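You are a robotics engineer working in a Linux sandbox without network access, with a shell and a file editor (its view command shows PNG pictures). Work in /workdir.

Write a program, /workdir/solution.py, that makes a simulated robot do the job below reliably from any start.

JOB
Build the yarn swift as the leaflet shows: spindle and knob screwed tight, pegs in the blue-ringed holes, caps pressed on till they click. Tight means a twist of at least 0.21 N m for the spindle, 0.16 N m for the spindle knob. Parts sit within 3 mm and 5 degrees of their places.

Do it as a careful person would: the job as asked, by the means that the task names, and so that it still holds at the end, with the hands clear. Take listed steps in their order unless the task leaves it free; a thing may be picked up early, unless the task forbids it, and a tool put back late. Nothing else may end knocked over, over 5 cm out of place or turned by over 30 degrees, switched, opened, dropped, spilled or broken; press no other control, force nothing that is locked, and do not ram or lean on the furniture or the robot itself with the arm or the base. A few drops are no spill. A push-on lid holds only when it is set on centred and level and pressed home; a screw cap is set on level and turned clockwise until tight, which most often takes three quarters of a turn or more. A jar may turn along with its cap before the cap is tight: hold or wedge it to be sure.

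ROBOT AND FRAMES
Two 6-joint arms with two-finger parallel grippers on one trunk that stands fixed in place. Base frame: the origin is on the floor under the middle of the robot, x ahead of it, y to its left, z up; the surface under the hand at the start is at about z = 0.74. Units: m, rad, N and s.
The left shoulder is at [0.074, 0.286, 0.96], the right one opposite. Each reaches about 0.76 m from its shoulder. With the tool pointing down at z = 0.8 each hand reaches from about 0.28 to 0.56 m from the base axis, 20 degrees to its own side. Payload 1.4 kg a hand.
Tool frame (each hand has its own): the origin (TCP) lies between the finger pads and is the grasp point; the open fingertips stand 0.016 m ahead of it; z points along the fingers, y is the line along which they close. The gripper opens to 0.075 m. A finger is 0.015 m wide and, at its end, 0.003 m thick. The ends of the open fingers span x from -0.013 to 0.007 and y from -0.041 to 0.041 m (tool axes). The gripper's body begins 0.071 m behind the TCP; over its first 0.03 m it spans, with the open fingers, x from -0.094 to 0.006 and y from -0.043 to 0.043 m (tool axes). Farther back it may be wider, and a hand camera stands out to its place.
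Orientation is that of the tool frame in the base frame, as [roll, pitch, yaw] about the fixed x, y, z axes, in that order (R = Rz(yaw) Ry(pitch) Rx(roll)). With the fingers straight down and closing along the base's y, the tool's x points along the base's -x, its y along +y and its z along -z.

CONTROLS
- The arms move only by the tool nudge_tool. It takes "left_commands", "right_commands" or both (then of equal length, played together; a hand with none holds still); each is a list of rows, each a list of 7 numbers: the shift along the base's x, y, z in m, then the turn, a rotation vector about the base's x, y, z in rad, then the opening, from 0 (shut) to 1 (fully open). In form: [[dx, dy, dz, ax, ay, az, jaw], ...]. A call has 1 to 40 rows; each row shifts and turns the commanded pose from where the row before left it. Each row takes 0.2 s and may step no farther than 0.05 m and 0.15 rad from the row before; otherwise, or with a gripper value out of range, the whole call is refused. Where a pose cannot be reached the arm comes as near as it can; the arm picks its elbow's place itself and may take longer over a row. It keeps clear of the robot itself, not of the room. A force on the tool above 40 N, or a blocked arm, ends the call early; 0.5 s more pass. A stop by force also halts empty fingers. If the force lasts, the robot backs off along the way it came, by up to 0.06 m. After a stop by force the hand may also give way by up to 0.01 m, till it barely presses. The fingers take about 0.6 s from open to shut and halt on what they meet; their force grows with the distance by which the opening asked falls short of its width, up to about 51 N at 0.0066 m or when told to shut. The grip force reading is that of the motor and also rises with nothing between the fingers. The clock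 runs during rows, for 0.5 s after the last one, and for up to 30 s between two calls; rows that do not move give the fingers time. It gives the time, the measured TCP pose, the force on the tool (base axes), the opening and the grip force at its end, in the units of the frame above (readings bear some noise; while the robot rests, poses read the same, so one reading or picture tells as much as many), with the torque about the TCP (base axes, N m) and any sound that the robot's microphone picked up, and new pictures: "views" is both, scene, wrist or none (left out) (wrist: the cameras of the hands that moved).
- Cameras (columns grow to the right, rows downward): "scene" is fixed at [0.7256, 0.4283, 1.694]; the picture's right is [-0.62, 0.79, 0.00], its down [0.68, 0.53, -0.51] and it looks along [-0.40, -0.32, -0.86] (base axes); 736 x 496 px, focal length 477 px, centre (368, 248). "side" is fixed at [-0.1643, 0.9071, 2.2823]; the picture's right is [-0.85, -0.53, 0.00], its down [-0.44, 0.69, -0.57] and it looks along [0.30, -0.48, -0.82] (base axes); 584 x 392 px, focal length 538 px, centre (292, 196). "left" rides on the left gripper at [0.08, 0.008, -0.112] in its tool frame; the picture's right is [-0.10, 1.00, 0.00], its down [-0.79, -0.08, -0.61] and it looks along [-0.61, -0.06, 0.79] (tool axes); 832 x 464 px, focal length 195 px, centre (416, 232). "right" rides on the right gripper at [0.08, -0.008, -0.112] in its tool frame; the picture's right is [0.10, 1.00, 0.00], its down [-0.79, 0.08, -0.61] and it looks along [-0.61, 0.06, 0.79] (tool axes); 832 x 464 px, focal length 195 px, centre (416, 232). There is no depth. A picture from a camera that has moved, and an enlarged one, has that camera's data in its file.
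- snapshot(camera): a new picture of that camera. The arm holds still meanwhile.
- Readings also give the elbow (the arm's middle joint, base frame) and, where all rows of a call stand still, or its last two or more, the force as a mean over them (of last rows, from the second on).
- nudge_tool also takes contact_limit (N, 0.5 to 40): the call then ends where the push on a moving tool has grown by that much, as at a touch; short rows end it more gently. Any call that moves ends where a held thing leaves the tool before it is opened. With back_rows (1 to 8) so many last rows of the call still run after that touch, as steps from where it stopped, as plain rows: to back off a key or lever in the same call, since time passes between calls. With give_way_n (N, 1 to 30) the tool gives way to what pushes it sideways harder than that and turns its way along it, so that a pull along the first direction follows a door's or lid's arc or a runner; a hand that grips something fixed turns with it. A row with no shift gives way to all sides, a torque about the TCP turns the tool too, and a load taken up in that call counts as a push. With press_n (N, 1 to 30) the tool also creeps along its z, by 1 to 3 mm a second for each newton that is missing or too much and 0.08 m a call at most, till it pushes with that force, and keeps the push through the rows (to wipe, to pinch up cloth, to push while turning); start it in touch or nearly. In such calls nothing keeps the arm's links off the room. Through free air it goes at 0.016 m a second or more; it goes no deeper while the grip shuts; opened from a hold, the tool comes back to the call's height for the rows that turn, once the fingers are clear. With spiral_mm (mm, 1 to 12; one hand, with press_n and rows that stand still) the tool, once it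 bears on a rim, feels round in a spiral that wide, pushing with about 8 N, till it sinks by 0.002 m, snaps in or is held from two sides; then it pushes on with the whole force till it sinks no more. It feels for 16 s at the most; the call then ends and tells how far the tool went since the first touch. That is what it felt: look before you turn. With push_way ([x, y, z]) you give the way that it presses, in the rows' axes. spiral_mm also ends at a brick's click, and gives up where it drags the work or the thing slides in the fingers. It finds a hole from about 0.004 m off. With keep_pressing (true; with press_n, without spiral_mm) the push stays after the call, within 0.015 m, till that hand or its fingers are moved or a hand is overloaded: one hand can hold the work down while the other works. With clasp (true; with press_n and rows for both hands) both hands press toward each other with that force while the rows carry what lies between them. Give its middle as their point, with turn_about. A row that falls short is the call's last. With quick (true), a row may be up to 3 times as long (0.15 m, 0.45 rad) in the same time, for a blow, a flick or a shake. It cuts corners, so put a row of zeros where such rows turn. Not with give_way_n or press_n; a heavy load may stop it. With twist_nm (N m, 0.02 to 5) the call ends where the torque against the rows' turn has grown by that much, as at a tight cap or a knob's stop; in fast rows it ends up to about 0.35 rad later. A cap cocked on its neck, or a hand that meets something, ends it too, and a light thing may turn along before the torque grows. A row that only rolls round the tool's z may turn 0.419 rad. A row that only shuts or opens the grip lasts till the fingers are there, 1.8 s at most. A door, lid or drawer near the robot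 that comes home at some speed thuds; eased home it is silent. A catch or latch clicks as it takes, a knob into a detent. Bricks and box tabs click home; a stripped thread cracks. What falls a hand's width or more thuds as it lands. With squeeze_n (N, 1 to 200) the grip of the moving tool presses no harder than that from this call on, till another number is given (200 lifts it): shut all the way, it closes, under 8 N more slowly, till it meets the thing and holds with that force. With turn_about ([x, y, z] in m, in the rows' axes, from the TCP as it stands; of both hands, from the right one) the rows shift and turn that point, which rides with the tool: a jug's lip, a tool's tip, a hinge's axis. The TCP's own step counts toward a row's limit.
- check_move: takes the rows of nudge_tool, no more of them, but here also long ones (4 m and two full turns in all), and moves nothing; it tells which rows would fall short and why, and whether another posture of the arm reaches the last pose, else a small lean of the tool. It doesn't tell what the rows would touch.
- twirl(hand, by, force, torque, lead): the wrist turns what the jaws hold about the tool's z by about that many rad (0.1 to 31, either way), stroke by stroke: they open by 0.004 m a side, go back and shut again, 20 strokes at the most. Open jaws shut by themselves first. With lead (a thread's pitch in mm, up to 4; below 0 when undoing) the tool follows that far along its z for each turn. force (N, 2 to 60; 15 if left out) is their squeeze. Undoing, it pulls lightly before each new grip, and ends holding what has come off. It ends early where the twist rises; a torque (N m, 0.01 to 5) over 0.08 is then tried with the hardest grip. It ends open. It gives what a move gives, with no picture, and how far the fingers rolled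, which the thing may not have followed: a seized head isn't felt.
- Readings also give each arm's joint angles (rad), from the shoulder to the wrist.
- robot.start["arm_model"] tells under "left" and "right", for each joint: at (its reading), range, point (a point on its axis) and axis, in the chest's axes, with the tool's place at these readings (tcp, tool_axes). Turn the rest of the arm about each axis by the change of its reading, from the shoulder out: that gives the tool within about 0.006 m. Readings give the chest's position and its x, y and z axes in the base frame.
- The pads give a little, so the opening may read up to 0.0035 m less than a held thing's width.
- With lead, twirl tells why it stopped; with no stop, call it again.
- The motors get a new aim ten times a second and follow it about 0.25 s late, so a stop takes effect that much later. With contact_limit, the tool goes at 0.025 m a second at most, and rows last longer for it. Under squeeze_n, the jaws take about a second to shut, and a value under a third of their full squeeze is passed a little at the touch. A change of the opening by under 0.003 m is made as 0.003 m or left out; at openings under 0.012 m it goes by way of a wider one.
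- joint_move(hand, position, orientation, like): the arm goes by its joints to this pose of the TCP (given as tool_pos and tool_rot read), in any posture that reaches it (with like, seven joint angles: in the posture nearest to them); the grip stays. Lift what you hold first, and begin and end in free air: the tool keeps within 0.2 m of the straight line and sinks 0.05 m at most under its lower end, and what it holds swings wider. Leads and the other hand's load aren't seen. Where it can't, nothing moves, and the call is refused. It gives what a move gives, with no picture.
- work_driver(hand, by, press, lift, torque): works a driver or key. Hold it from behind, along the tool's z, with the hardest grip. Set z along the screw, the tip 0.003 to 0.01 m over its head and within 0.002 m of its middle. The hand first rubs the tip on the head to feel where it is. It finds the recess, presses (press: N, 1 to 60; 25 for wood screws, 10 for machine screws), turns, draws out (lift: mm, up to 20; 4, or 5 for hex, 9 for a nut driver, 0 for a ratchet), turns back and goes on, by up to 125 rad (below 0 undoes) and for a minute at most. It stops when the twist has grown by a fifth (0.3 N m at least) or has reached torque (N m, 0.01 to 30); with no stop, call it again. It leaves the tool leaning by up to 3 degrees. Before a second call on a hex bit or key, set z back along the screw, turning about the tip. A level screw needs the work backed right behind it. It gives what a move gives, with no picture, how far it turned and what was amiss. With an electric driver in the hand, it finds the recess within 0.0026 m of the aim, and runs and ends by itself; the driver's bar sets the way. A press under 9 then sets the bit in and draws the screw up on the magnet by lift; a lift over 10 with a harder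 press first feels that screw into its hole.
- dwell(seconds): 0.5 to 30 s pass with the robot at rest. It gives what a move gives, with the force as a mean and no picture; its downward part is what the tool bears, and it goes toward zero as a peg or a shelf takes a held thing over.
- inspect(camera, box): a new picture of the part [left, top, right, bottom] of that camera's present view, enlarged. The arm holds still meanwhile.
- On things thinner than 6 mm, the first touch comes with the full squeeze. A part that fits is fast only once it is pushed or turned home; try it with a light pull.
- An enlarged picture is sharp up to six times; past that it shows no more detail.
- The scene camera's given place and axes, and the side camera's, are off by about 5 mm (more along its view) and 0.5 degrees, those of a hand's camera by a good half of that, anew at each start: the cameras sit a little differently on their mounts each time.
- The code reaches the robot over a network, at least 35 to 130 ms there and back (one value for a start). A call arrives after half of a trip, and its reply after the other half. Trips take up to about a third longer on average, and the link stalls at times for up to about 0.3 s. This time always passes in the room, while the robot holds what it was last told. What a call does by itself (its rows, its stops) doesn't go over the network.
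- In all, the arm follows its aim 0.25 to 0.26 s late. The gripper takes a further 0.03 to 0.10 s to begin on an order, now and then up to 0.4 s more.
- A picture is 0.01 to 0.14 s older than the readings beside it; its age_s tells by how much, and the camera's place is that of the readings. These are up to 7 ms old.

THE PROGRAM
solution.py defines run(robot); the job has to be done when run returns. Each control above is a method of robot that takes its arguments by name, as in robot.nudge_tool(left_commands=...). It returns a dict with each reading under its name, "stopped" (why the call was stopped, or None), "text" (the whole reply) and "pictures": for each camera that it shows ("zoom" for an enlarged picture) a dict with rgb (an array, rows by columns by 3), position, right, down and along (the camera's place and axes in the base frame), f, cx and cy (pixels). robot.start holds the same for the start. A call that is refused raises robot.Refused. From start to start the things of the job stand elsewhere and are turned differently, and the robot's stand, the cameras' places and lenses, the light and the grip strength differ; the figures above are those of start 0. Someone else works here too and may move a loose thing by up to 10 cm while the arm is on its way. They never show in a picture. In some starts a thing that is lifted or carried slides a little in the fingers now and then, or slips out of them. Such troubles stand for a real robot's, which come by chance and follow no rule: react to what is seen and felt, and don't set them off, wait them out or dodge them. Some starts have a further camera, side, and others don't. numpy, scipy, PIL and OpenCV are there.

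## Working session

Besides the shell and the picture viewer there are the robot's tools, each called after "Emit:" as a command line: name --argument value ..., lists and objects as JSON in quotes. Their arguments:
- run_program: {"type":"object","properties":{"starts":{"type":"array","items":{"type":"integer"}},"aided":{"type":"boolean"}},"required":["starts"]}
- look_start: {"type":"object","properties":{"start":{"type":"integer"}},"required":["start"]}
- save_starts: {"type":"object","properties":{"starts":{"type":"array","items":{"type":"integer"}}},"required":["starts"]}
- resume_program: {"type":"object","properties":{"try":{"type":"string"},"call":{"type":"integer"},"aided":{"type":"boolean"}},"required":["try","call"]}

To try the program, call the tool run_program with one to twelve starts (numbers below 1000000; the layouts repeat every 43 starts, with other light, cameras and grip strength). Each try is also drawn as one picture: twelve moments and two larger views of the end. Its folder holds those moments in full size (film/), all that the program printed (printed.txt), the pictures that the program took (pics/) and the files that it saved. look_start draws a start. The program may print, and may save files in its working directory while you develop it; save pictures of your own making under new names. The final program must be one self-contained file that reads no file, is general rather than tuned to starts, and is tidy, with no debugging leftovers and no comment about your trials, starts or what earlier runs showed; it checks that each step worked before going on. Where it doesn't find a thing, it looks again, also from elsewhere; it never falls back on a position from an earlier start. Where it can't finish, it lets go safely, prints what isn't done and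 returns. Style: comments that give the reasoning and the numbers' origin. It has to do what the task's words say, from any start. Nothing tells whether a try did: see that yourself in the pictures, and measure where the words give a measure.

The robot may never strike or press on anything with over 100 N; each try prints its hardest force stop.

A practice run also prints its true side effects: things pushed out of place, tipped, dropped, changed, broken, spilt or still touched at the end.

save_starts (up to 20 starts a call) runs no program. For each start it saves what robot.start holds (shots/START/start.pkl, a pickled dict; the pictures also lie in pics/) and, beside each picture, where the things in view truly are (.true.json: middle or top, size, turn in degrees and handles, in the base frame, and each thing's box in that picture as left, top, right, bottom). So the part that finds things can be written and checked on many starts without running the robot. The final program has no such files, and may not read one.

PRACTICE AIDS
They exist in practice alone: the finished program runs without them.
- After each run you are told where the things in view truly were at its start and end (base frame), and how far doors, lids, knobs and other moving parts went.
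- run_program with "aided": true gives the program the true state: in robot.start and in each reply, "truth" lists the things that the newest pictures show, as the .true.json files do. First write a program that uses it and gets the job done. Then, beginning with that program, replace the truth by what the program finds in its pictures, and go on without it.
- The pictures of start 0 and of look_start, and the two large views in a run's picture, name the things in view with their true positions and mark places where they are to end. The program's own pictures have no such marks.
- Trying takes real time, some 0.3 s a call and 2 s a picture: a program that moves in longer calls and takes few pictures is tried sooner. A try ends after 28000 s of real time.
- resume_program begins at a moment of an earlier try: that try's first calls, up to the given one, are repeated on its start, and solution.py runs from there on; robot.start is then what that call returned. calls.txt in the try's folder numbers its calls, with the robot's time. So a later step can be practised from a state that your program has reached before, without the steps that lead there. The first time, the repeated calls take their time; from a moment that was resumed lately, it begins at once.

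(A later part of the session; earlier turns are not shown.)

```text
cage 32.8 astir 0 astir 0  <s 0.88 [149] SEATED? cap (0.2 0.3 0.4 | -0.3 0.1 0.0)
== step14_0 call 988 t 1355 cpu 324
plan cap 6.0 stops 0 [('r', 17, 15, 2.6), ('r', 17, 15, 0.3)]
examine cap 0.94 (-1.4 -0.2 1.1 | -0.0 0.0 0.0) tilt 0
[150] examine cap 0.94 (0.3 -0.2 -0.1 | 0.0 0.0 -0.0) tilt 0
[151] at grip (-1.2 -0.1 1.1 | -0.0 0.0 0.0) width 28.8
[152] cap 0.72/191 in hand (-0.7 0.1 -0.7 | -0.0 -0.1 -0.1) plan cap 0.3 stops 0 [('r', 0, 14, 0.3)]
== hover1001 call 1001 t 1374 cpu 327
cap 0.80/190 <sl 0.86 0.46 (-1.1 -1.2 0.9)> [153] in hand (-0.4 -0.2 -0.9 | 1.3 -0.0 -0.1) miss (-0.5 0.6 13.1 | -0.9 0.8 0.0)
cap 0.86/185 <sl 0.87 0.40 (-0.4 -0.5 0.8)> [154] in hand (-0.6 0.4 -0.9 | -2.3 -0.2 -0.2) miss (-0.6 0.5 2.2 | 2.0 -1.5 -0.0)
cap 0.90/183 <sl 0.87 0.40 (-0.3 -0.3 0.4)> [155] in hand (-0.5 -0.1 0.7 | -1.6 -0.2 -0.2) miss (-0.3 0.4 -1.9 | 1.1 -1.2 -0.0)
8:(0.9 0.9 8.9) 5:(0.2 -0.2 3.4) 2:(0.3 0.3 2.2) 0:(-0.5 -0.0 -0.1) cap 0.74/182 <sl 0.85 0.48 (-2.4 -2.8 3.4)> [156] in hand (-0.4 -0.6 -0.8 | 5.6 0.2 -0.0) LEFT [-0.2   0.29  1.23]
cage 33.4 astir 0 astir 3  <l 0.44 [157] SEATED? cap (0.1 -0.0 -0.7 | -0.2 0.0 0.0)
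== step15_0 call 1042 t 1407 cpu 338
astir 0  <l 0.77 [158] team [('r', 1.0, 15), ('l', 0.7, 15)]
 <l 0.86 [159]  <l 0.81 [160] at cap (0.8 -0.5 0.9 | 0.0 -0.1 -0.2) width 28.6
 <s 0.65 [161]  <s 0.75 [162] at cap (0.6 0.6 0.6 | 0.2 -0.1 0.2) width 28.8
   ! nudge_tool 1072 None heard: snap, snap
press 18 (-1.2 -2.4 -2.9 | 0.2 -0.2 -0.1) (-1.4 0.3 -1.5 | 0.3 0.1 -0.1)
cage 33.2 astir 0 astir 0 led (-0.4 1.1 -0.5 | 0.3 -0.1 0.0) cage 33.6 astir 0 astir 2 == step15_1 call 1100 t 1469 cpu 351
astir 11  <l 0.82 [163] team [('r', 0.7, 15), ('l', 2.6, 45)]
 <l 0.71 [164]  <l 0.60 [165] at cap (1.2 0.6 1.0 | 0.1 -0.2 -0.1) width 29.0
[166] dark arm 0.08/47 peg 0.11/44  <s 0.85 [167]  <s 0.85 [168] at cap (-0.0 -0.2 -0.8 | 0.1 0.1 0.0) width 29.0
   ! nudge_tool 1130 None heard: snap, snap
press 18 (0.8 -4.5 -0.1 | -0.2 0.2 0.6) (-3.5 2.6 -0.4 | 0.6 0.2 -0.4)
cage 33.8 astir 0 astir 3 led (-2.8 1.4 -0.2 | 0.3 0.1 -0.0) cage 32.8 astir 0 astir 741 astir 0 == step15_2 call 1162 t 1538 cpu 364
astir 0  <l 0.27 [169] CROSS 1.2
The swift is built.
ALL DONE cross -136.22350522091205

start 36: the program ran to its end; ended at 1496 s after 1034 calls; force stops 0; side effects: none; picture: runs/041_start36/film.png
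truly, at the start (base frame, m): pale swift foot middle [0.365, -0.06, 0.759], turned -90.0 degrees; dark swift foot middle [0.37, 0.275, 0.768], turned 0.0 degrees; nylon bush middle [0.231, -0.303, 0.754], turned -73.0 degrees; pale swift arm middle [0.37, 0.347, 0.766], turned 0.0 degrees; dark swift arm middle [0.37, 0.203, 0.766], turned 0.0 degrees; skein peg middle [0.44, -0.32, 0.808], turned -90.0 degrees; skein peg middle [0.44, -0.37, 0.808], turned -90.0 degrees; skein peg middle [0.44, -0.42, 0.808], turned -90.0 degrees; skein peg middle [0.44, -0.47, 0.808], turned -90.0 degrees; spindle middle [0.214, -0.459, 0.76], turned -79.0 degrees; spindle knob middle [0.314, -0.545, 0.751], turned 47.0 degrees; peg cap middle [0.222, -0.37, 0.758], turned 23.0 degrees; peg cap middle [0.37, -0.39, 0.758], turned -90.0 degrees; peg cap middle [0.509, -0.433, 0.75], turned 65.0 degrees; peg cap middle [0.306, -0.385, 0.758], turned -118.0 degrees; peg rack middle [0.33, -0.395, 0.752], turned -90.0 degrees
truly, at the end (base frame, m): pale swift foot middle [0.364, -0.06, 0.759], turned -91.0 degrees; dark swift foot middle [0.364, -0.06, 0.752], turned 0.0 degrees; nylon bush middle [0.363, -0.06, 0.788], turned -10.0 degrees; pale swift arm middle [0.364, -0.06, 0.804], turned -46.0 degrees; dark swift arm middle [0.364, -0.06, 0.804], turned 44.0 degrees; skein peg middle [0.472, 0.044, 0.858], turned -34.0 degrees; skein peg middle [0.255, -0.164, 0.858], turned -105.0 degrees; skein peg middle [0.468, -0.168, 0.858], turned -70.0 degrees; skein peg middle [0.26, 0.048, 0.858], turned 27.0 degrees; spindle middle [0.364, -0.06, 0.795], turned -142.0 degrees; spindle knob middle [0.364, -0.06, 0.826], turned 134.0 degrees; peg cap middle [0.468, -0.168,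 0.919], turned 161.0 degrees; peg cap middle [0.26, 0.048, 0.919], turned 29.0 degrees; peg cap middle [0.472, 0.044, 0.919], turned 115.0 degrees; peg cap middle [0.255, -0.164, 0.919], turned -124.0 degrees; peg rack middle [0.329, -0.395, 0.752], turned -90.0 degrees
.4 -0.6 10.1 | -1.6 0.3 -0.0)
cap 0.97/160 <sl 0.87 0.83 (-0.2 -0.2 -0.2)> [113] in hand (0.6 0.0 -0.0 | -0.5 -0.0 0.1) miss (-0.1 0.9 1.3 | 0.3 -0.2 -0.0)
8:(0.5 -0.6 6.7) 5:(0.5 -0.8 5.3) 2:(-0.5 -0.4 2.3) 0:(-0.8 -1.0 -2.5) cap 0.96/161 <sl 0.69 0.82 (0.1 0.6 -0.6)> [114] in hand (0.6 -0.0 0.3 | 0.8 0.0 -0.0) LEFT [-0.09  0.08  0.59]
cage 33.4 astir 0 astir 0  <l 0.81 [115] SEATED? cap (-0.2 0.6 0.4 | -0.5 0.0 0.0)
== step14_0 call 857 t 1299 cpu 258
plan cap 4.7 stops 0 [('r', 18, 0, 1.3), ('r', 18, 0, 0.4)]
examine cap 0.95 (-0.4 -0.3 0.4 | -0.1 0.0 -0.0) tilt 0
[116] examine cap 0.96 (0.2 0.0 -0.0 | 0.0 -0.0 0.1) tilt 0
[117] at grip (0.0 0.2 -0.6 | 0.2 0.0 -0.1) width 28.9
[118] cap 0.94/145 in hand (0.6 -0.8 -0.9 | 0.0 -0.0 0.0) plan cap 0.4 stops 0 [('r', 0, 0, 0.4)]
== hover870 call 870 t 1320 cpu 260
cap 0.90/147 <sl 0.85 0.71 (-0.0 -0.2 0.2)> [119] in hand (0.4 -0.2 0.7 | 0.6 0.1 0.1) miss (-1.0 1.1 13.1 | 0.0 0.5 -0.0)
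cap 0.88/146 <sl 0.77 0.61 (-0.4 -0.2 0.0)> [120] in hand (0.4 -0.4 0.0 | 3.6 0.0 0.1) miss (-0.1 -0.5 -0.3 | -2.3 2.8 0.0)
cap 0.95/146 <sl 0.76 0.59 (-0.1 -0.1 -0.2)> [121] in hand (0.5 0.2 -0.0 | -1.0 -0.2 -0.2) miss (-0.1 -0.6 0.6 | 0.6 -0.9 0.0)
8:(0.5 0.7 8.4) 5:(1.3 -0.6 5.0) 2:(0.8 -0.6 2.6) 0:(-0.6 -1.2 -0.9) cap 0.75/146 <sl 0.71 0.59 (-0.2 0.0 0.1)> [122] in hand (0.4 -0.1 -0.2 | 1.0 -0.2 -0.1) LEFT [-0.35  0.21  0.71]
cage 32.7 astir 0 astir 0  <s 0.86 [123] SEATED? cap (-0.2 0.1 0.3 | -1.2 -0.8 -0.0)
== step15_0 call 911 t 1353 cpu 273
astir 0  <s 0.87 [124] team [('l', 1.5, 30), ('r', 0.4, 15)]
 <r 0.67 [125]  <r 0.73 [126] at cap (0.4 -0.3 0.0 | -0.2 0.0 0.1) width 28.9
 <s 0.86 [127]  <s 0.85 [128] at cap (-0.4 0.1 -1.7 | -0.1 0.3 0.1) width 28.7
   ! nudge_tool 940 None heard: snap, snap
press 18 (-1.8 0.5 0.5 | 0.7 0.0 0.4) (0.7 -0.2 -1.9 | -0.3 0.2 -0.0)
cage 33.4 astir 0 astir 0 led (0.2 -0.5 1.1 | 0.1 -0.0 -0.3) cage 32.3 astir 0 astir 0 == step15_1 call 968 t 1416 cpu 285
astir 0  <s 0.86 [129] team [('l', 0.4, 15), ('r', 0.9, 30)]
 <s 0.80 [130]  <s 0.76 [131] at cap (-0.3 -0.1 -0.2 | 0.0 0.0 -0.1) width 28.7
 <s 0.80 [132]  <s 0.83 [133] at cap (0.1 0.2 0.5 | -0.0 -0.1 0.1) width 28.7
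   ! nudge_tool 998 None heard: snap, snap
press 18 (1.1 1.0 0.5 | 0.6 0.2 -0.1) (-1.4 -0.9 0.2 | -0.2 0.2 -0.1)
cage 33.4 astir 0 astir 0 led (0.4 -0.2 -1.1 | -0.3 -0.0 0.1) cage 32.7 astir 0 astir 0 == step15_2 call 1026 t 1485 cpu 298
astir 0  <s 0.85 [134] CROSS -0.2
The swift is built.
ALL DONE cross -134.8080233360984

start 37: the program ran to its end; ended at 1515 s after 1096 calls; force stops 0; side effects: none; picture: runs/041_start37/film.png
truly, at the start (base frame, m): pale swift foot middle [0.469, 0.115, 0.759], turned -15.0 degrees; dark swift foot middle [0.47, 0.425, 0.768], turned 0.0 degrees; nylon bush middle [0.322, -0.15, 0.754], turned 167.0 degrees; pale swift arm middle [0.47, 0.497, 0.766], turned 0.0 degrees; dark swift arm middle [0.47, 0.353, 0.766], turned 0.0 degrees; skein peg middle [0.54, -0.17, 0.808], turned -90.0 degrees; skein peg middle [0.54, -0.22, 0.808], turned -90.0 degrees; skein peg middle [0.54, -0.27, 0.808], turned -90.0 degrees; skein peg middle [0.54, -0.32, 0.808], turned -90.0 degrees; spindle middle [0.4, -0.273, 0.76], turned 39.0 degrees; spindle knob middle [0.315, -0.373, 0.751], turned 65.0 degrees; peg cap middle [0.458, -0.216, 0.758], turned -108.0 degrees; peg cap middle [0.58, -0.238, 0.755], turned -90.0 degrees; peg cap middle [0.505, -0.384, 0.75], turned -68.0 degrees; peg cap middle [0.405, -0.215, 0.758], turned -90.0 degrees; peg rack middle [0.43, -0.245, 0.752], turned -90.0 degrees
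truly, at the end (base frame, m): pale swift foot middle [0.403, 0.042, 0.759], turned -43.0 degrees; dark swift foot middle [0.404, 0.041, 0.752], turned 47.0 degrees; nylon bush middle [0.403, 0.041, 0.788], turned 153.0 degrees; pale swift arm middle [0.403, 0.041, 0.804], turned 2.0 degrees; dark swift arm middle [0.403, 0.041, 0.804], turned -89.0 degrees; skein peg middle [0.4, 0.191, 0.858], turned -42.0 degrees; skein peg middle [0.254, 0.036, 0.858], turned -43.0 degrees; skein peg middle [0.406, -0.109, 0.858], turned -52.0 degrees; skein peg middle [0.553, 0.046, 0.858], turned -74.0 degrees; spindle middle [0.403, 0.042, 0.795], turned 141.0 degrees; spindle knob middle [0.403, 0.042, 0.826], turned -70.0 degrees; peg cap middle [0.254, 0.036, 0.919], turned -76.0 degrees; peg cap middle [0.4, 0.191, 0.919], turned -39.0 degrees; peg cap middle [0.553, 0.046, 0.919], turned -51.0 degrees; peg cap middle [0.406, -0.109, 0.919], turned -71.0 degrees; bar rest middle [0.47, 0.425, 0.748], turned -90.0 degrees
 885 t 1302 cpu 268
cap 0.92/166 <ls 0.86 0.86 (0.0 -0.1 -0.2)> [133] in hand (0.0 -0.1 0.7 | -0.2 0.2 0.4) miss (2.0 0.4 10.8 | 0.3 0.5 -0.0)
cap 0.94/168 <ls 0.84 0.89 (-0.3 -0.5 0.1)> [134] in hand (0.0 -0.0 0.1 | -0.4 0.1 0.3) miss (0.5 -1.1 0.1 | 0.2 -0.0 -0.0)
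8:(0.1 0.1 7.3) 5:(0.1 0.2 4.4) 2:(-0.3 0.1 1.2) 0:(-0.8 -0.7 -2.1) cap 0.96/164 <ls 0.56 0.80 (-0.9 -0.4 1.0)> [135] in hand (-0.0 0.0 -0.0 | 0.5 0.2 0.3) LEFT [-0.28  0.33  1.04]
cage 32.2 astir 0 astir 419 astir 0  <s 0.88 [136] SEATED? cap (-0.2 0.3 0.3 | -0.2 0.0 -0.0)
== step14_0 call 924 t 1334 cpu 280
plan cap 5.4 stops 0 [('r', 17, 15, 2.1), ('r', 17, 15, 0.4)]
examine cap 0.95 (-0.8 0.5 0.9 | -0.0 0.0 0.0) tilt 0
[137] examine cap 0.94 (0.0 0.2 0.1 | 0.0 -0.0 -0.2) tilt 0
[138] at grip (1.7 -0.8 0.9 | -0.2 -0.3 -0.1) width 28.4
[139] cap 0.96/167 in hand (0.0 0.6 -1.0 | -0.4 -0.0 -0.0) plan cap 0.4 stops 0 [('r', 0, 15, 0.4)]
== hover937 call 937 t 1353 cpu 283
cap 0.95/165 <sl 0.85 0.79 (-0.6 -1.0 1.0)> [140] in hand (0.2 0.1 -0.6 | -0.0 0.2 0.2) miss (-2.1 1.1 11.6 | 0.3 -0.0 -0.0)
cap 0.94/169 <sl 0.86 0.81 (-0.2 -0.3 0.1)> [141] in hand (0.2 -0.1 0.6 | -1.2 -0.1 0.0) miss (0.3 -0.0 -1.2 | 0.8 -0.8 -0.0)
8:(1.2 1.0 9.1) 5:(0.3 -0.2 4.9) 2:(0.1 -0.4 2.3) 0:(-0.0 -0.6 -0.5) cap 0.97/163 <sl 0.83 0.75 (-0.5 -0.7 0.8)> [142] in hand (0.2 0.1 0.5 | 1.0 -0.0 -0.0) LEFT [-0.25 -0.29  0.42]
cage 32.2 astir 0 astir 0  <l 0.83 [143] SEATED? cap (0.0 0.3 -0.0 | -1.1 -0.6 0.0)
== step15_0 call 972 t 1378 cpu 293
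astir 0  <l 0.74 [144] team [('r', 0.9, 29), ('l', 0.8, 15)]
 <l 0.71 [145]  <l 0.83 [146] at cap (1.1 -0.1 0.1 | 0.1 -0.2 -0.1) width 28.6
 <r 0.88 [147]  <r 0.87 [148] at cap (-0.2 -0.0 -0.3 | 0.0 0.1 0.0) width 28.6
   ! nudge_tool 1002 None heard: snap, snap
press 18 (-0.5 1.7 0.6 | -1.1 0.0 -0.2) (-0.9 0.2 -1.3 | 0.0 0.1 0.0)
cage 33.5 astir 0 astir 1 led (-0.2 0.3 0.5 | 0.1 0.4 0.3) cage 32.4 astir 0 astir 0 == step15_1 call 1030 t 1438 cpu 305
astir 0  <l 0.68 [149] team [('r', 0.7, 15), ('l', 2.7, 45)]
 <s 0.89 [150]  <s 0.86 [151] at cap (-0.6 0.1 0.3 | 0.4 0.1 -0.0) width 28.6
 <s 0.80 [152]  <s 0.83 [153] at cap (-0.6 0.7 -2.0 | 0.1 0.3 0.1) width 28.8
   ! nudge_tool 1060 None heard: snap, snap
press 18 (-1.4 -1.5 1.1 | 0.1 0.1 -0.1) (0.6 -0.9 -1.9 | 0.1 -0.0 0.1)
cage 32.2 astir 0 astir 2 led (0.6 -0.0 -0.0 | -0.0 -0.0 -0.1) cage 32.6 astir 0 astir 0 == step15_2 call 1088 t 1503 cpu 319
astir 4  <l 0.70 [154] CROSS 0.2
The swift is built.
ALL DONE cross 44.825551923815716
```

```bash
cd /workdir && ls runs | tail -12 && cat runs/041_start33/printed.txt | cut -c1-330
```

```text
039_start27
040_start9
041_start28
041_start29
041_start30
041_start31
041_start32
041_start33
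041_start34
041_start35
041_start36
041_start37
casts {'scene': array([-0.03, -0.  ,  0.03]), 'right': array([ 0.02, -0.01, -0.01]), 'left': array([-0.01, -0.  ,  0.01]), 'side': array([-0.,  0.,  0.])}
leaflet 0.68 rack 0.39 pale foot 0.64 pale arm 0.77 dark foot 0.80 dark arm 0.70 rest 0.73
leaflet 0.75 rack 0.55 pale foot 0.66 pale arm 0.76 dark foot 0.81 dark arm 0.70 rest 0.73
leaflet 0.79 rack 0.54 pale foot 0.69 pale arm 0.72 dark foot 0.79 dark arm 0.69 rest 0.70
cap 0.70 cap 0.66 cap 0.69 cap 0.58 bush 0.41 spindle 0.75 knob 0.80
cap 0.70 cap 0.76 cap 0.81 cap 0.64 bush 0.81 spindle 0.74 knob 0.83
== step0_0 call 35 t 114 cpu 109
site 1.4 (array([ 0.39, -0.03]), 2) from [ 0.41 -0.06]
plan pale foot 4.3 stops 0 [('r', 24, 0, 0.8), ('r', 24, 0, 0.6)]
examine pale foot 0.74 (-12.1 -91.9 26.5 | 1.8 0.5 -1.6) tilt 2
[1] plan pale foot 4.1 stops 0 [('r', 2, 2, 0.3), ('r', 2, 0, 0.7)]
examine pale foot 0.93 (3.9 81.8 4.9 | 1.9 1.1 -0.7) tilt 4
[2] plan pale foot 4.1 stops 0 [('r', 2, 4, 0.4), ('r', 2, 0, 0.7)]
examine pale foot 0.96 (-5.0 0.3 -2.7 | -1.9 0.5 0.4) tilt 3
[3] examine pale foot 0.96 (1.5 0.9 -1.1 | 0.4 -0.2 -0.1) tilt 3
[4] at grip (-0.6 -1.3 -0.5 | -0.1 0.3 0.1) width 39.7
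[5] pale foot 0.94/238 in hand (2.1 -1.5 0.5 | 0.4 0.3 -0.5) plan pale foot 0.6 stops 0 [('r', 0, 0, 0.6)]
AMISS (-4.8 -4.5 13.2 | -0.7 1.3 1.2)
[6] pale foot 0.90/236 in hand (2.0 0.5 -0.8 | 0.1 0.4 -0.4) AMISS (-4.9 -3.2 21.4 | -0.4 1.2 0.4)
set down (-4.6 -2.5 25.5 | -0.6 1.5 0.5)
AMISS (6.2 2.3 -30.6 | 0.3 -1.4 -1.3)
examine pale foot 0.48 (-4.5 1.8 48.5 | -177.6 -9.5 -4.7) tilt 176
[7] LOST pale foot
== step0_1 call 65 t 176 cpu 117
seek pale foot
AMISS (3.4 2.4 -5.2 | 0.5 -0.9 -0.4)
pale foot 0.52
pale foot 0.55
pale foot 0.59
== step0_2 call 97 t 264 cpu 145
site 0.1 None from [ 0.4  -0.03]
== step1_0 call 97 t 264 cpu 145
plan dark foot 4.2 stops 0 [('l', 24, 0, 0.5), ('l', 24, 0, 0.8)]
examine dark foot 0.97 (-0.1 0.4 0.2 | 0.2 0.1 0.0) tilt 0
[8] examine dark foot 0.97 (-0.1 0.2 0.2 | -0.0 -0.1 -0.0) tilt 0
[9] at grip (0.2 -0.9 -0.2 | -0.1 -0.1 0.2) width 39.6
[10] dark foot 1.00/190 in hand (-0.1 0.0 -0.1 | 0.2 0.2 0.1) plan dark foot 0.8 stops 0 [('l', 0, 1, 0.8)]
== hover110 call 110 t 291 cpu 147
dark foot 0.99/183 <s 0.72 (0.3 -0.1 0.1)> [11] in hand (0.2 0.2 -0.2 | -0.4 0.4 0.3) miss (-1.6 0.2 13.3 | -0.7 0.1 -0.0)
dark foot 1.00/177 <s 0.69 (0.2 -0.1 -0.1)> [12] in hand (0.0 -0.1 0.1 | 0.2 0.3 0.2) miss (0.7 0.1 1.4 | -0.2 -0.2 -0.0)
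27:(-0.6 0.9 25.5) 24:(-0.7 0.9 22.9) 21:(-0.6 0.4 20.0) 13:(-0.7 0.9 9.0) 5:(-0.6 0.8 1.3) 0:(0.2 0.7 -0.1) dark foot 0.96/157 <r 0.02 [13] in hand (0.2 2.0 -2.0 | -1.4 0.2 -0.1) LEFT [ 0.02 -0.06  2.73]
dark foot 0.97/160 <r 0.01 [14] in hand (0.1 0.6 -0.3 | -0.8 0.1 -0.1) LEFT [0.08 0.05 2.91]
dark foot 0.96/156 <r 0.01 [15] in hand (0.3 0.7 -0.5 | -1.1 0.2 -0.2) LEFT [ 0.02 -0.11  2.81]
dark foot 1.00/169 <s 0.69 (0.0 -0.2 -0.1)> [16] in hand (0.2 -1.7 1.9 | 1.3 0.4 0.1) miss (-2.1 2.6 -2.7 | -1.2 0.5 -0.2)
dark foot 1.00/173 <s 0.69 (0.1 0.0 -0.0)> [17] in hand (0.4 -0.1 0.0 | 0.0 0.5 0.2) miss (2.9 1.8 2.1 | -0.3 -0.4 0.3)
dark foot 1.00/168 <s 0.67 (0.1 0.0 -0.1)> [18] in hand (0.4 -0.0 -0.0 | 0.1 0.5 0.2) miss (0.6 -0.4 1.9 | -0.3 -0.3 0.1)
27:(0.7 -1.4 27.4) 24:(0.7 -1.2 25.9) 21:(1.0 -1.1 25.7) 13:(1.0 -1.2 24.8) dark foot 1.00/171 <s 0.65 (0.1 0.0 0.0)> [19] in hand (0.4 0.0 -0.1 | 0.0 0.5 0.2) LEFT [-1.56 -0.41 25.48]
dark foot 1.00/179 <s 0.66 (0.1 -0.0 -0.1)> [20] in hand (0.4 -0.1 0.0 | 0.0 0.4 0.1) miss (1.3 -2.3 0.6 | -0.1 -0.0 -0.3)
dark foot 1.00/173 <s 0.68 (0.1 0.1 -0.0)> [21] in hand (0.6 -0.0 -0.1 | 0.0 0.5 0.2) miss (-0.6 -0.0 -0.9 | 0.0 0.1 -0.2)
27:(-0.2 1.7 27.1) 24:(-0.6 0.1 24.6) 21:(0.0 1.6 20.5) 13:(-1.0 1.1 10.8) 5:(-0.6 0.9 1.3) 0:(-0.5 -0.1 0.7) dark foot 0.92/172 <r 0.02 [22] in hand (0.6 1.5 -1.7 | -1.2 0.2 -0.2) LEFT [-0.21  0.05  2.61]
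dark foot 0.94/171 <r 0.02 [23] in hand (0.7 0.7 -0.5 | -1.0 0.2 -0.2) LEFT [-0.26  0.24  2.31]
 <s 0.84 [24] SEATED? dark foot (-0.0 -0.1 0.3 | 0.1 0.2 -0.0)
== step2_0 call 183 t 348 cpu 165
plan spindle 9.4 stops 0 [('r', 45, 46, 5.0), ('r', 45, 60, 1.5)]
examine spindle 0.53 (-7.3 7.7 -5.6 | -14.7 -38.5 -174.8) tilt 79
[25] plan spindle 4.8 stops 0 [('r', 46, 34, 0.7), ('r', 46, 45, 1.1)]
examine spindle 0.24 (-17.5 -8.3 5.0 | 91.0 -141.5 9.2) tilt 105
[26] LOST spindle
== step2_1 call 190 t 367 cpu 167
seek spindle
spindle 0.64
== step2_2 call 194 t 369 cpu 171
plan spindle 9.2 stops 0 [('r', 45, 47, 4.8), ('r', 45, 60, 1.4)]
examine spindle 0.27 (3.2 8.1 -19.9 | 72.0 -86.6 -48.2) tilt 0
[27] LOST spindle
== step2_3 call 197 t 380 cpu 172
seek spindle
spindle 0.49
spindle 0.47
spindle 0.82
== step2_4 call 229 t 465 cpu 195
plan spindle 10.6 stops 20 [('r', 45, 46, 6.2), ('r', 45, 60, 1.4)]
examine spindle 0.91 (-9.7 0.2 11.5 | 0.5 -0.1 -1.3) tilt 105
[28] examine spindle 0.95 (-1.1 -0.6 2.9 | -0.1 -0.3 -0.9) tilt 105
[29] at grip (1.6 0.7 1.4 | -0.0 -0.1 0.0) width 0.0
plan spindle 7.6 stops 20 [('r', 44, 47, 3.1), ('r', 44, 60, 1.5)]
examine spindle 0.46 (2.8 -15.7 -15.1 | 3.2 5.0 -8.2) tilt 104
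[30] LOST spindle
== step2_5 call 243 t 489 cpu 199
seek spindle
spindle 0.83
== step2_6 call 247 t 491 cpu 203
plan spindle 12.8 stops 20 [('r', 29, 3, 1.7), ('r', np.int64(29), 0, 0.4), ('r', 56, 45, 3.1), ('r', 56, 60, 1.6)]
examine spindle 0.29 (2.0 -7.6 6.4 | 2.0 -1.2 -2.4) tilt 105
[31] LOST spindle
== step2_7 call 250 t 503 cpu 205
seek spindle
spindle 0.56
spindle 0.77
== step2_8 call 268 t 548 cpu 220
plan spindle 12.6 stops 20 [('r', 29, 14, 1.3), ('r', np.int64(29), 0, 0.4), ('r', 56, 45, 3.3), ('r', 56, 60, 1.6)]
examine spindle 0.85 (4.3 -0.7 12.0 | 3.9 -0.7 1.4) tilt 102
[32] examine spindle 0.87 (1.3 0.6 2.8 | -0.2 0.3 1.1) tilt 102
[33] at grip (0.1 0.3 -0.4 | -0.0 0.0 0.1) width 30.5
[34] spindle 0.96/282 in hand (2.2 -0.2 -1.2 | -1.3 0.2 -0.8) plan spindle 8.5 stops 20 [('r', 0, 3, 0.6), ('r', 56, 45, 3.3), ('r', 56, 60, 1.6)]
[35] spindle 0.58/220 [36] spindle 0.57/220 in hand (-0.0 0.4 -0.1 | -1.0 -0.0 -0.2) AMISS (-0.4 0.2 13.8 | -0.4 0.0 0.1)
set down (1.0 -0.6 18.1 | -1.3 0.1 0.1)
AMISS (1.6 -1.0 -10.6 | 0.2 -0.1 -0.2)
plan spindle 5.8 stops 20 [('r', 55, 45, 1.1), ('r', 55, 60, 1.7)]
examine spindle 0.67 (1.0 0.1 2.8 | 0.9 0.3 -0.6) tilt 106
[37] examine spindle 0.62 (0.2 0.6 0.0 | -0.8 0.1 -0.2) tilt 105
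[38] at grip (-1.0 -0.4 -0.8 | 0.2 0.4 -0.1) width 10.7
[39] spindle 0.53/96 [40] spindle 0.42/132 in hand (1.2 -3.6 0.8 | 2.8 -0.0 0.2) plan spindle 1.5 stops 20 [('r', 0, 57, 1.5)]
== hover301 call 301 t 607 cpu 229
[41] spindle 0.64/165 pale foot 0.26/145 dark foot 0.01/182 [42] spindle 0.62/164 pale foot 0.20/162 dark foot 0.04/204 <s 0.76 (-0.7 -0.3 0.6)> [43] in hand (2.9 -0.5 -3.4 | 0.4 0.4 -0.1) LOST pale foot
== step2_9 call 304 t 607 cpu 234
seek pale foot
astir 0  <s 0.79 [44] == step2_10 call 312 t 621 cpu 237
[45] spindle 0.77/162 in hand (2.0 -0.3 0.2 | 1.0 0.0 0.1) plan spindle 1.7 stops 0 [('r', 0, 56, 1.7)]
== hover316 call 316 t 633 cpu 238
[46] spindle 0.65/170 pale foot 0.25/141 dark foot 0.01/177 [47] spindle 0.64/172 pale foot 0.25/166 dark foot 0.01/180 <s 0.29 [48] in hand (2.2 0.4 -2.0 | -0.2 0.2 -0.1) LOST pale foot
== step2_11 call 319 t 633 cpu 242
seek pale foot
astir 0  <s 0.75 [49] == step2_12 call 327 t 646 cpu 245
[50] spindle 0.76/153 in hand (1.9 -0.3 0.6 | 0.8 0.1 0.0) plan spindle 1.9 stops 0 [('r', 0, 55, 1.9)]
== hover331 call 331 t 658 cpu 246
[51] spindle 0.59/176 pale foot 0.22/155 dark foot 0.01/180 [52] spindle 0.60/177 pale foot 0.26/169 dark foot 0.01/171 <s 0.26 [53] in hand (1.9 0.4 -1.7 | -0.2 -0.0 -0.0) LOST pale foot
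== step2_13 call 334 t 658 cpu 250
seek pale foot
astir 0  <s 0.80 [54] == step2_14 call 342 t 671 cpu 253
[55] spindle 0.75/175 in hand (1.8 -0.2 1.0 | 0.5 -0.0 0.0) plan spindle 1.9 stops 0 [('r', 0, 55, 1.9)]
== hover346 call 346 t 682 cpu 254
[56] spindle 0.61/178 pale foot 0.04/132 dark foot 0.01/198 [57] spindle 0.61/179 pale foot 0.23/164 dark foot 0.01/199 <s 0.29 [58] in hand (1.8 0.4 -1.3 | -0.2 -0.0 -0.0) LOST pale foot
== step2_15 call 349 t 682 cpu 258
CRASH Trouble('fifteen tries failed') build:2288 < go:2408 < guarded:2403
== crash call 349 t 682 cpu 258
```

```bash
cd /workdir && cat src/j_hands.py
```

```text
# ---------------------------------------------------------------- taking, carrying and setting down

def examine(bench, arm, body):
    """Measure a loose part from close by. False if it isn't about where it was thought to be."""
    others = [thing for thing in bench.things if not thing.rides_on(body)]
    pictures = [bench.picture(arm.side)]
    fit(pictures, others, [arm.camera], bench.things, (10, 5, 2.5, 1.2))
    arm.learn()
    near = apply(body.T, body.shape.corners) if body.shape.is_round else body.middle[None]
    pictures += filter(None, [bench.zoom(arm.side, near, 0.02 if body.shape.is_round else 0.06)])
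    share, trial = settle(pictures, body.shape, body.T, spread(8, 5, 10, 5), others)
    print(f"examine {body.name} {share:.2f} {off(trial.T, body.T)} tilt {angle(trial.axis, Z) / DEG:.0f}")  #dbg
    shot(pictures, [trial], others + [trial], "ex")  #dbg
    # Steel mirrors the mat and matches poorly, so less will do where the part lies just as was thought.
    if share < (0.35 if norm(trial.middle - body.middle) < 0.005 else 0.5):
        return False
    body.put(trial.T)
    body.play = trial.play
    return True


def draw_back(arm):
    """Move the hand away from where it worked. What it grips without meaning to carry it is let go first."""
    if not arm.held and not arm.opening:
        arm.jaws(arm.width + 0.01)
    if norm(arm.q - PARKED * arm.mirror) > 0.05:
        arm.rise(0.05)


def seek(bench, body):
    """Find a part that has moved, with all that rides on it: in what the cameras see now, then in ever more views."""
    print("seek", body.name)  #dbg
    for arm in bench.arms:
        draw_back(arm)
    if body.goal and review(bench, body)[body] > 0.6:
        return
    before, play = body.T, body.play
    riders = [thing for thing in bench.things if thing.rides_on(body) and thing is not body]
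    bench.things = [thing for thing in bench.things if not thing.rides_on(body)]
    if body.parent or not riders:
        body.goal = None
    body.attach(None)
    pictures = [bench.picture(arm.side).keep() for arm in bench.arms] + [bench.picture("scene")]
    for attempt in range(4):
        if not find_groups(bench, pictures, [[body]], attempt):
            if riders:
                body.put(nearest_spin(body.shape, body.T, before))
                body.play = play
                bench.things += riders
            return
        for arm in sorted(bench.arms, key=lambda arm: norm(arm.foot[:3, 3] - body.p)):
            park(bench, bench.other(arm))
            pictures += other_views(bench, arm)
    bench.things += [body, *riders]
    raise Trouble(f"the {body.name} wasn't found")


def square_up(arm):
    """The pads centre and square what they hold: it can only slide between them and turn about their line."""
    body, hand = arm.held, arm.hand.T
    across, pad = hand[:3, 1], apply(hand, PAD)
    if body.shape.is_round:
        turn = swing(body.axis, body.axis - across * (across @ body.axis))
    else:
        turn = swing(max((*body.T[:3, 1:3].T, *-body.T[:3, 1:3].T), key=lambda face: face @ across), across)
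    T = turned(body.T, turn, pad)
    body.put(shifted(T, across * (across @ (pad - apply(T, body.shape.solids[0].middle)))))
    axes, lever = arm.hand.local[:3, :3], body.local[:3, 3] - apply(arm.hand.local, PAD)
    carry = np.block([[axes, np.cross(axes.T, lever).T], [np.zeros((3, 3)), axes]])
    body.play = carry @ np.diag([2.5 * MM, 1 * MM, 2.5 * MM, 0.6 * DEG, 3 * DEG, 0.6 * DEG]) ** 2 @ carry.T


def look_in_hand(bench, arm, also=(), points=None):
    """Measure how the held part lies in the fingers, and where these other bodies are."""
    body = arm.held
    square_up(arm)
    before = body.local  #dbg
    shares = bench.look(arm, [body, *also], body.middle[None] if points is None else points)
    print(f"in hand {off(body.local, before)}", end=" ")  #dbg
    return shares


def grip(bench, plan):
    """Close the fingers on the part. Returns the arm that holds it, or None if it lay otherwise than was thought."""
    body = plan.body
    arm, hand, opening = plan.first_grip()
    hold = inv(body.T) @ hand
    park(bench, bench.other(arm))
    arm.opening = opening
    bench.travel(arm, arm.joints_for(backed_off(hand, 0.05)))
    for height in (0.022, 0):
        before = body.T
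        if not examine(bench, arm, body):
            # It may only show badly from here.
            arm.mishaps.append(arm.joints_for(hand))
            raise Lost(body)
        body.put(nearest_spin(body.shape, body.T, before))
        hand = body.T @ hold
        stance = plan.stances(arm, hand[None, None], 0, [hold], height + 0.02, ((opening - width_of(body.shape, hold)) / 2,))
        if norm(body.middle - apply(before, body.shape.middle)) > 0.015 or stance.best()[0] == np.inf:
            return None
        arm.line(backed_off(hand, height))
    if 1 * MM < norm(arm.hand.p - hand[:3, 3]) < 7 * MM:
        arm.line(hand)
    print(f"at grip {off(arm.hand.T, hand)}", end=" ")  #dbg
    if norm(arm.hand.p - hand[:3, 3]) < 5 * MM:
        arm.jaws(0)
    print(f"width {arm.width / MM:.1f}")  #dbg
    if arm.opening or abs(arm.width - width_of(body.shape, hold)) > 0.005:
        arm.mishaps.append(arm.joints_for(hand))
        arm.jaws(opening)
        arm.rise(0.05)
        return None
    body.attach(arm.camera)
    arm.held = body
    square_up(arm)
    return arm


def let_go(arm, target=None):
    """Open the jaws and rise clear. The part now lies loose, or rides on the target."""
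    body, side = arm.held, arm.width
    body.attach(target)
    arm.held = None
    arm.jaws(side + 0.01)
    top = apply(body.T, body.shape.corners)[:, 2].max()
    arm.rise(np.clip(top - arm.hand.p[2] + 0.03, 0.04, 0.07))


def set_down(bench, arm, hand):
    """Stand the held part on the table, with the hand at this pose."""
    body = arm.held
    bench.travel(arm, arm.joints_for(shifted(hand, Z * 0.03)))
    look_in_hand(bench, arm)
    T = hand @ inv(arm.grasp)
    if not body.shape.is_round and angle(T[:3, 2], Z) < 20 * DEG:
        hand = turned(hand, swing(T[:3, 2], Z), T[:3, 3])
    corners = np.vstack([apply(hand @ inv(arm.grasp), body.shape.corners), apply(hand, arm.hand.shape.corners) - Z * MM])
    hand = shifted(hand, Z * (TABLE_TOP - corners[:, 2].min()))
    arm.line(shifted(hand, Z * 0.006))
    for press in (0.7, 2, 3.5):
        arm.line(hand, 0.15, press)
        if arm.hand.p[2] < hand[2, 3] + 1.5 * MM:
            break
    print(f"set down {off(arm.hand.T, hand)}")  #dbg
    let_go(arm)
    if angle(body.axis, Z) < 48 * DEG:
        body.put(pose([*body.p[:2], TABLE_TOP], swing(body.axis, Z) @ body.T[:3, :3]))


def clear_hands(bench):
    """Set down what the hands hold, and fold the arms out of the way."""
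    for arm in bench.arms:
        draw_back(arm)
        if arm.held:
            set_down(bench, arm, Plan(bench, arm.held, Goal(bench.things[0], np.eye(4))).any_stop(arm))
    for arm in bench.arms:
        park(bench, arm)


def fetch(bench, body, goal):
    """Bring the part to just above its goal, from wherever it is. Returns the arm that holds it."""
    if any(arm.held not in (None, body) for arm in bench.arms):
        clear_hands(bench)
    plan = Plan(bench, body, goal)
    for _ in range(12):
        arm = next((arm for arm in bench.arms if arm.held is body), None) or grip(bench, plan)
        if arm:
            arm.rise(0.05)
            look_in_hand(bench, arm)
            hand, at_goal = plan.next_place(arm)
            if at_goal:
                bench.travel(arm, arm.joints_for(shifted(hand, Z * (goal.entry + 0.015))))
                return arm
            set_down(bench, arm, hand)
    raise Trouble(f"the {body.name} couldn't be brought to its place")
```

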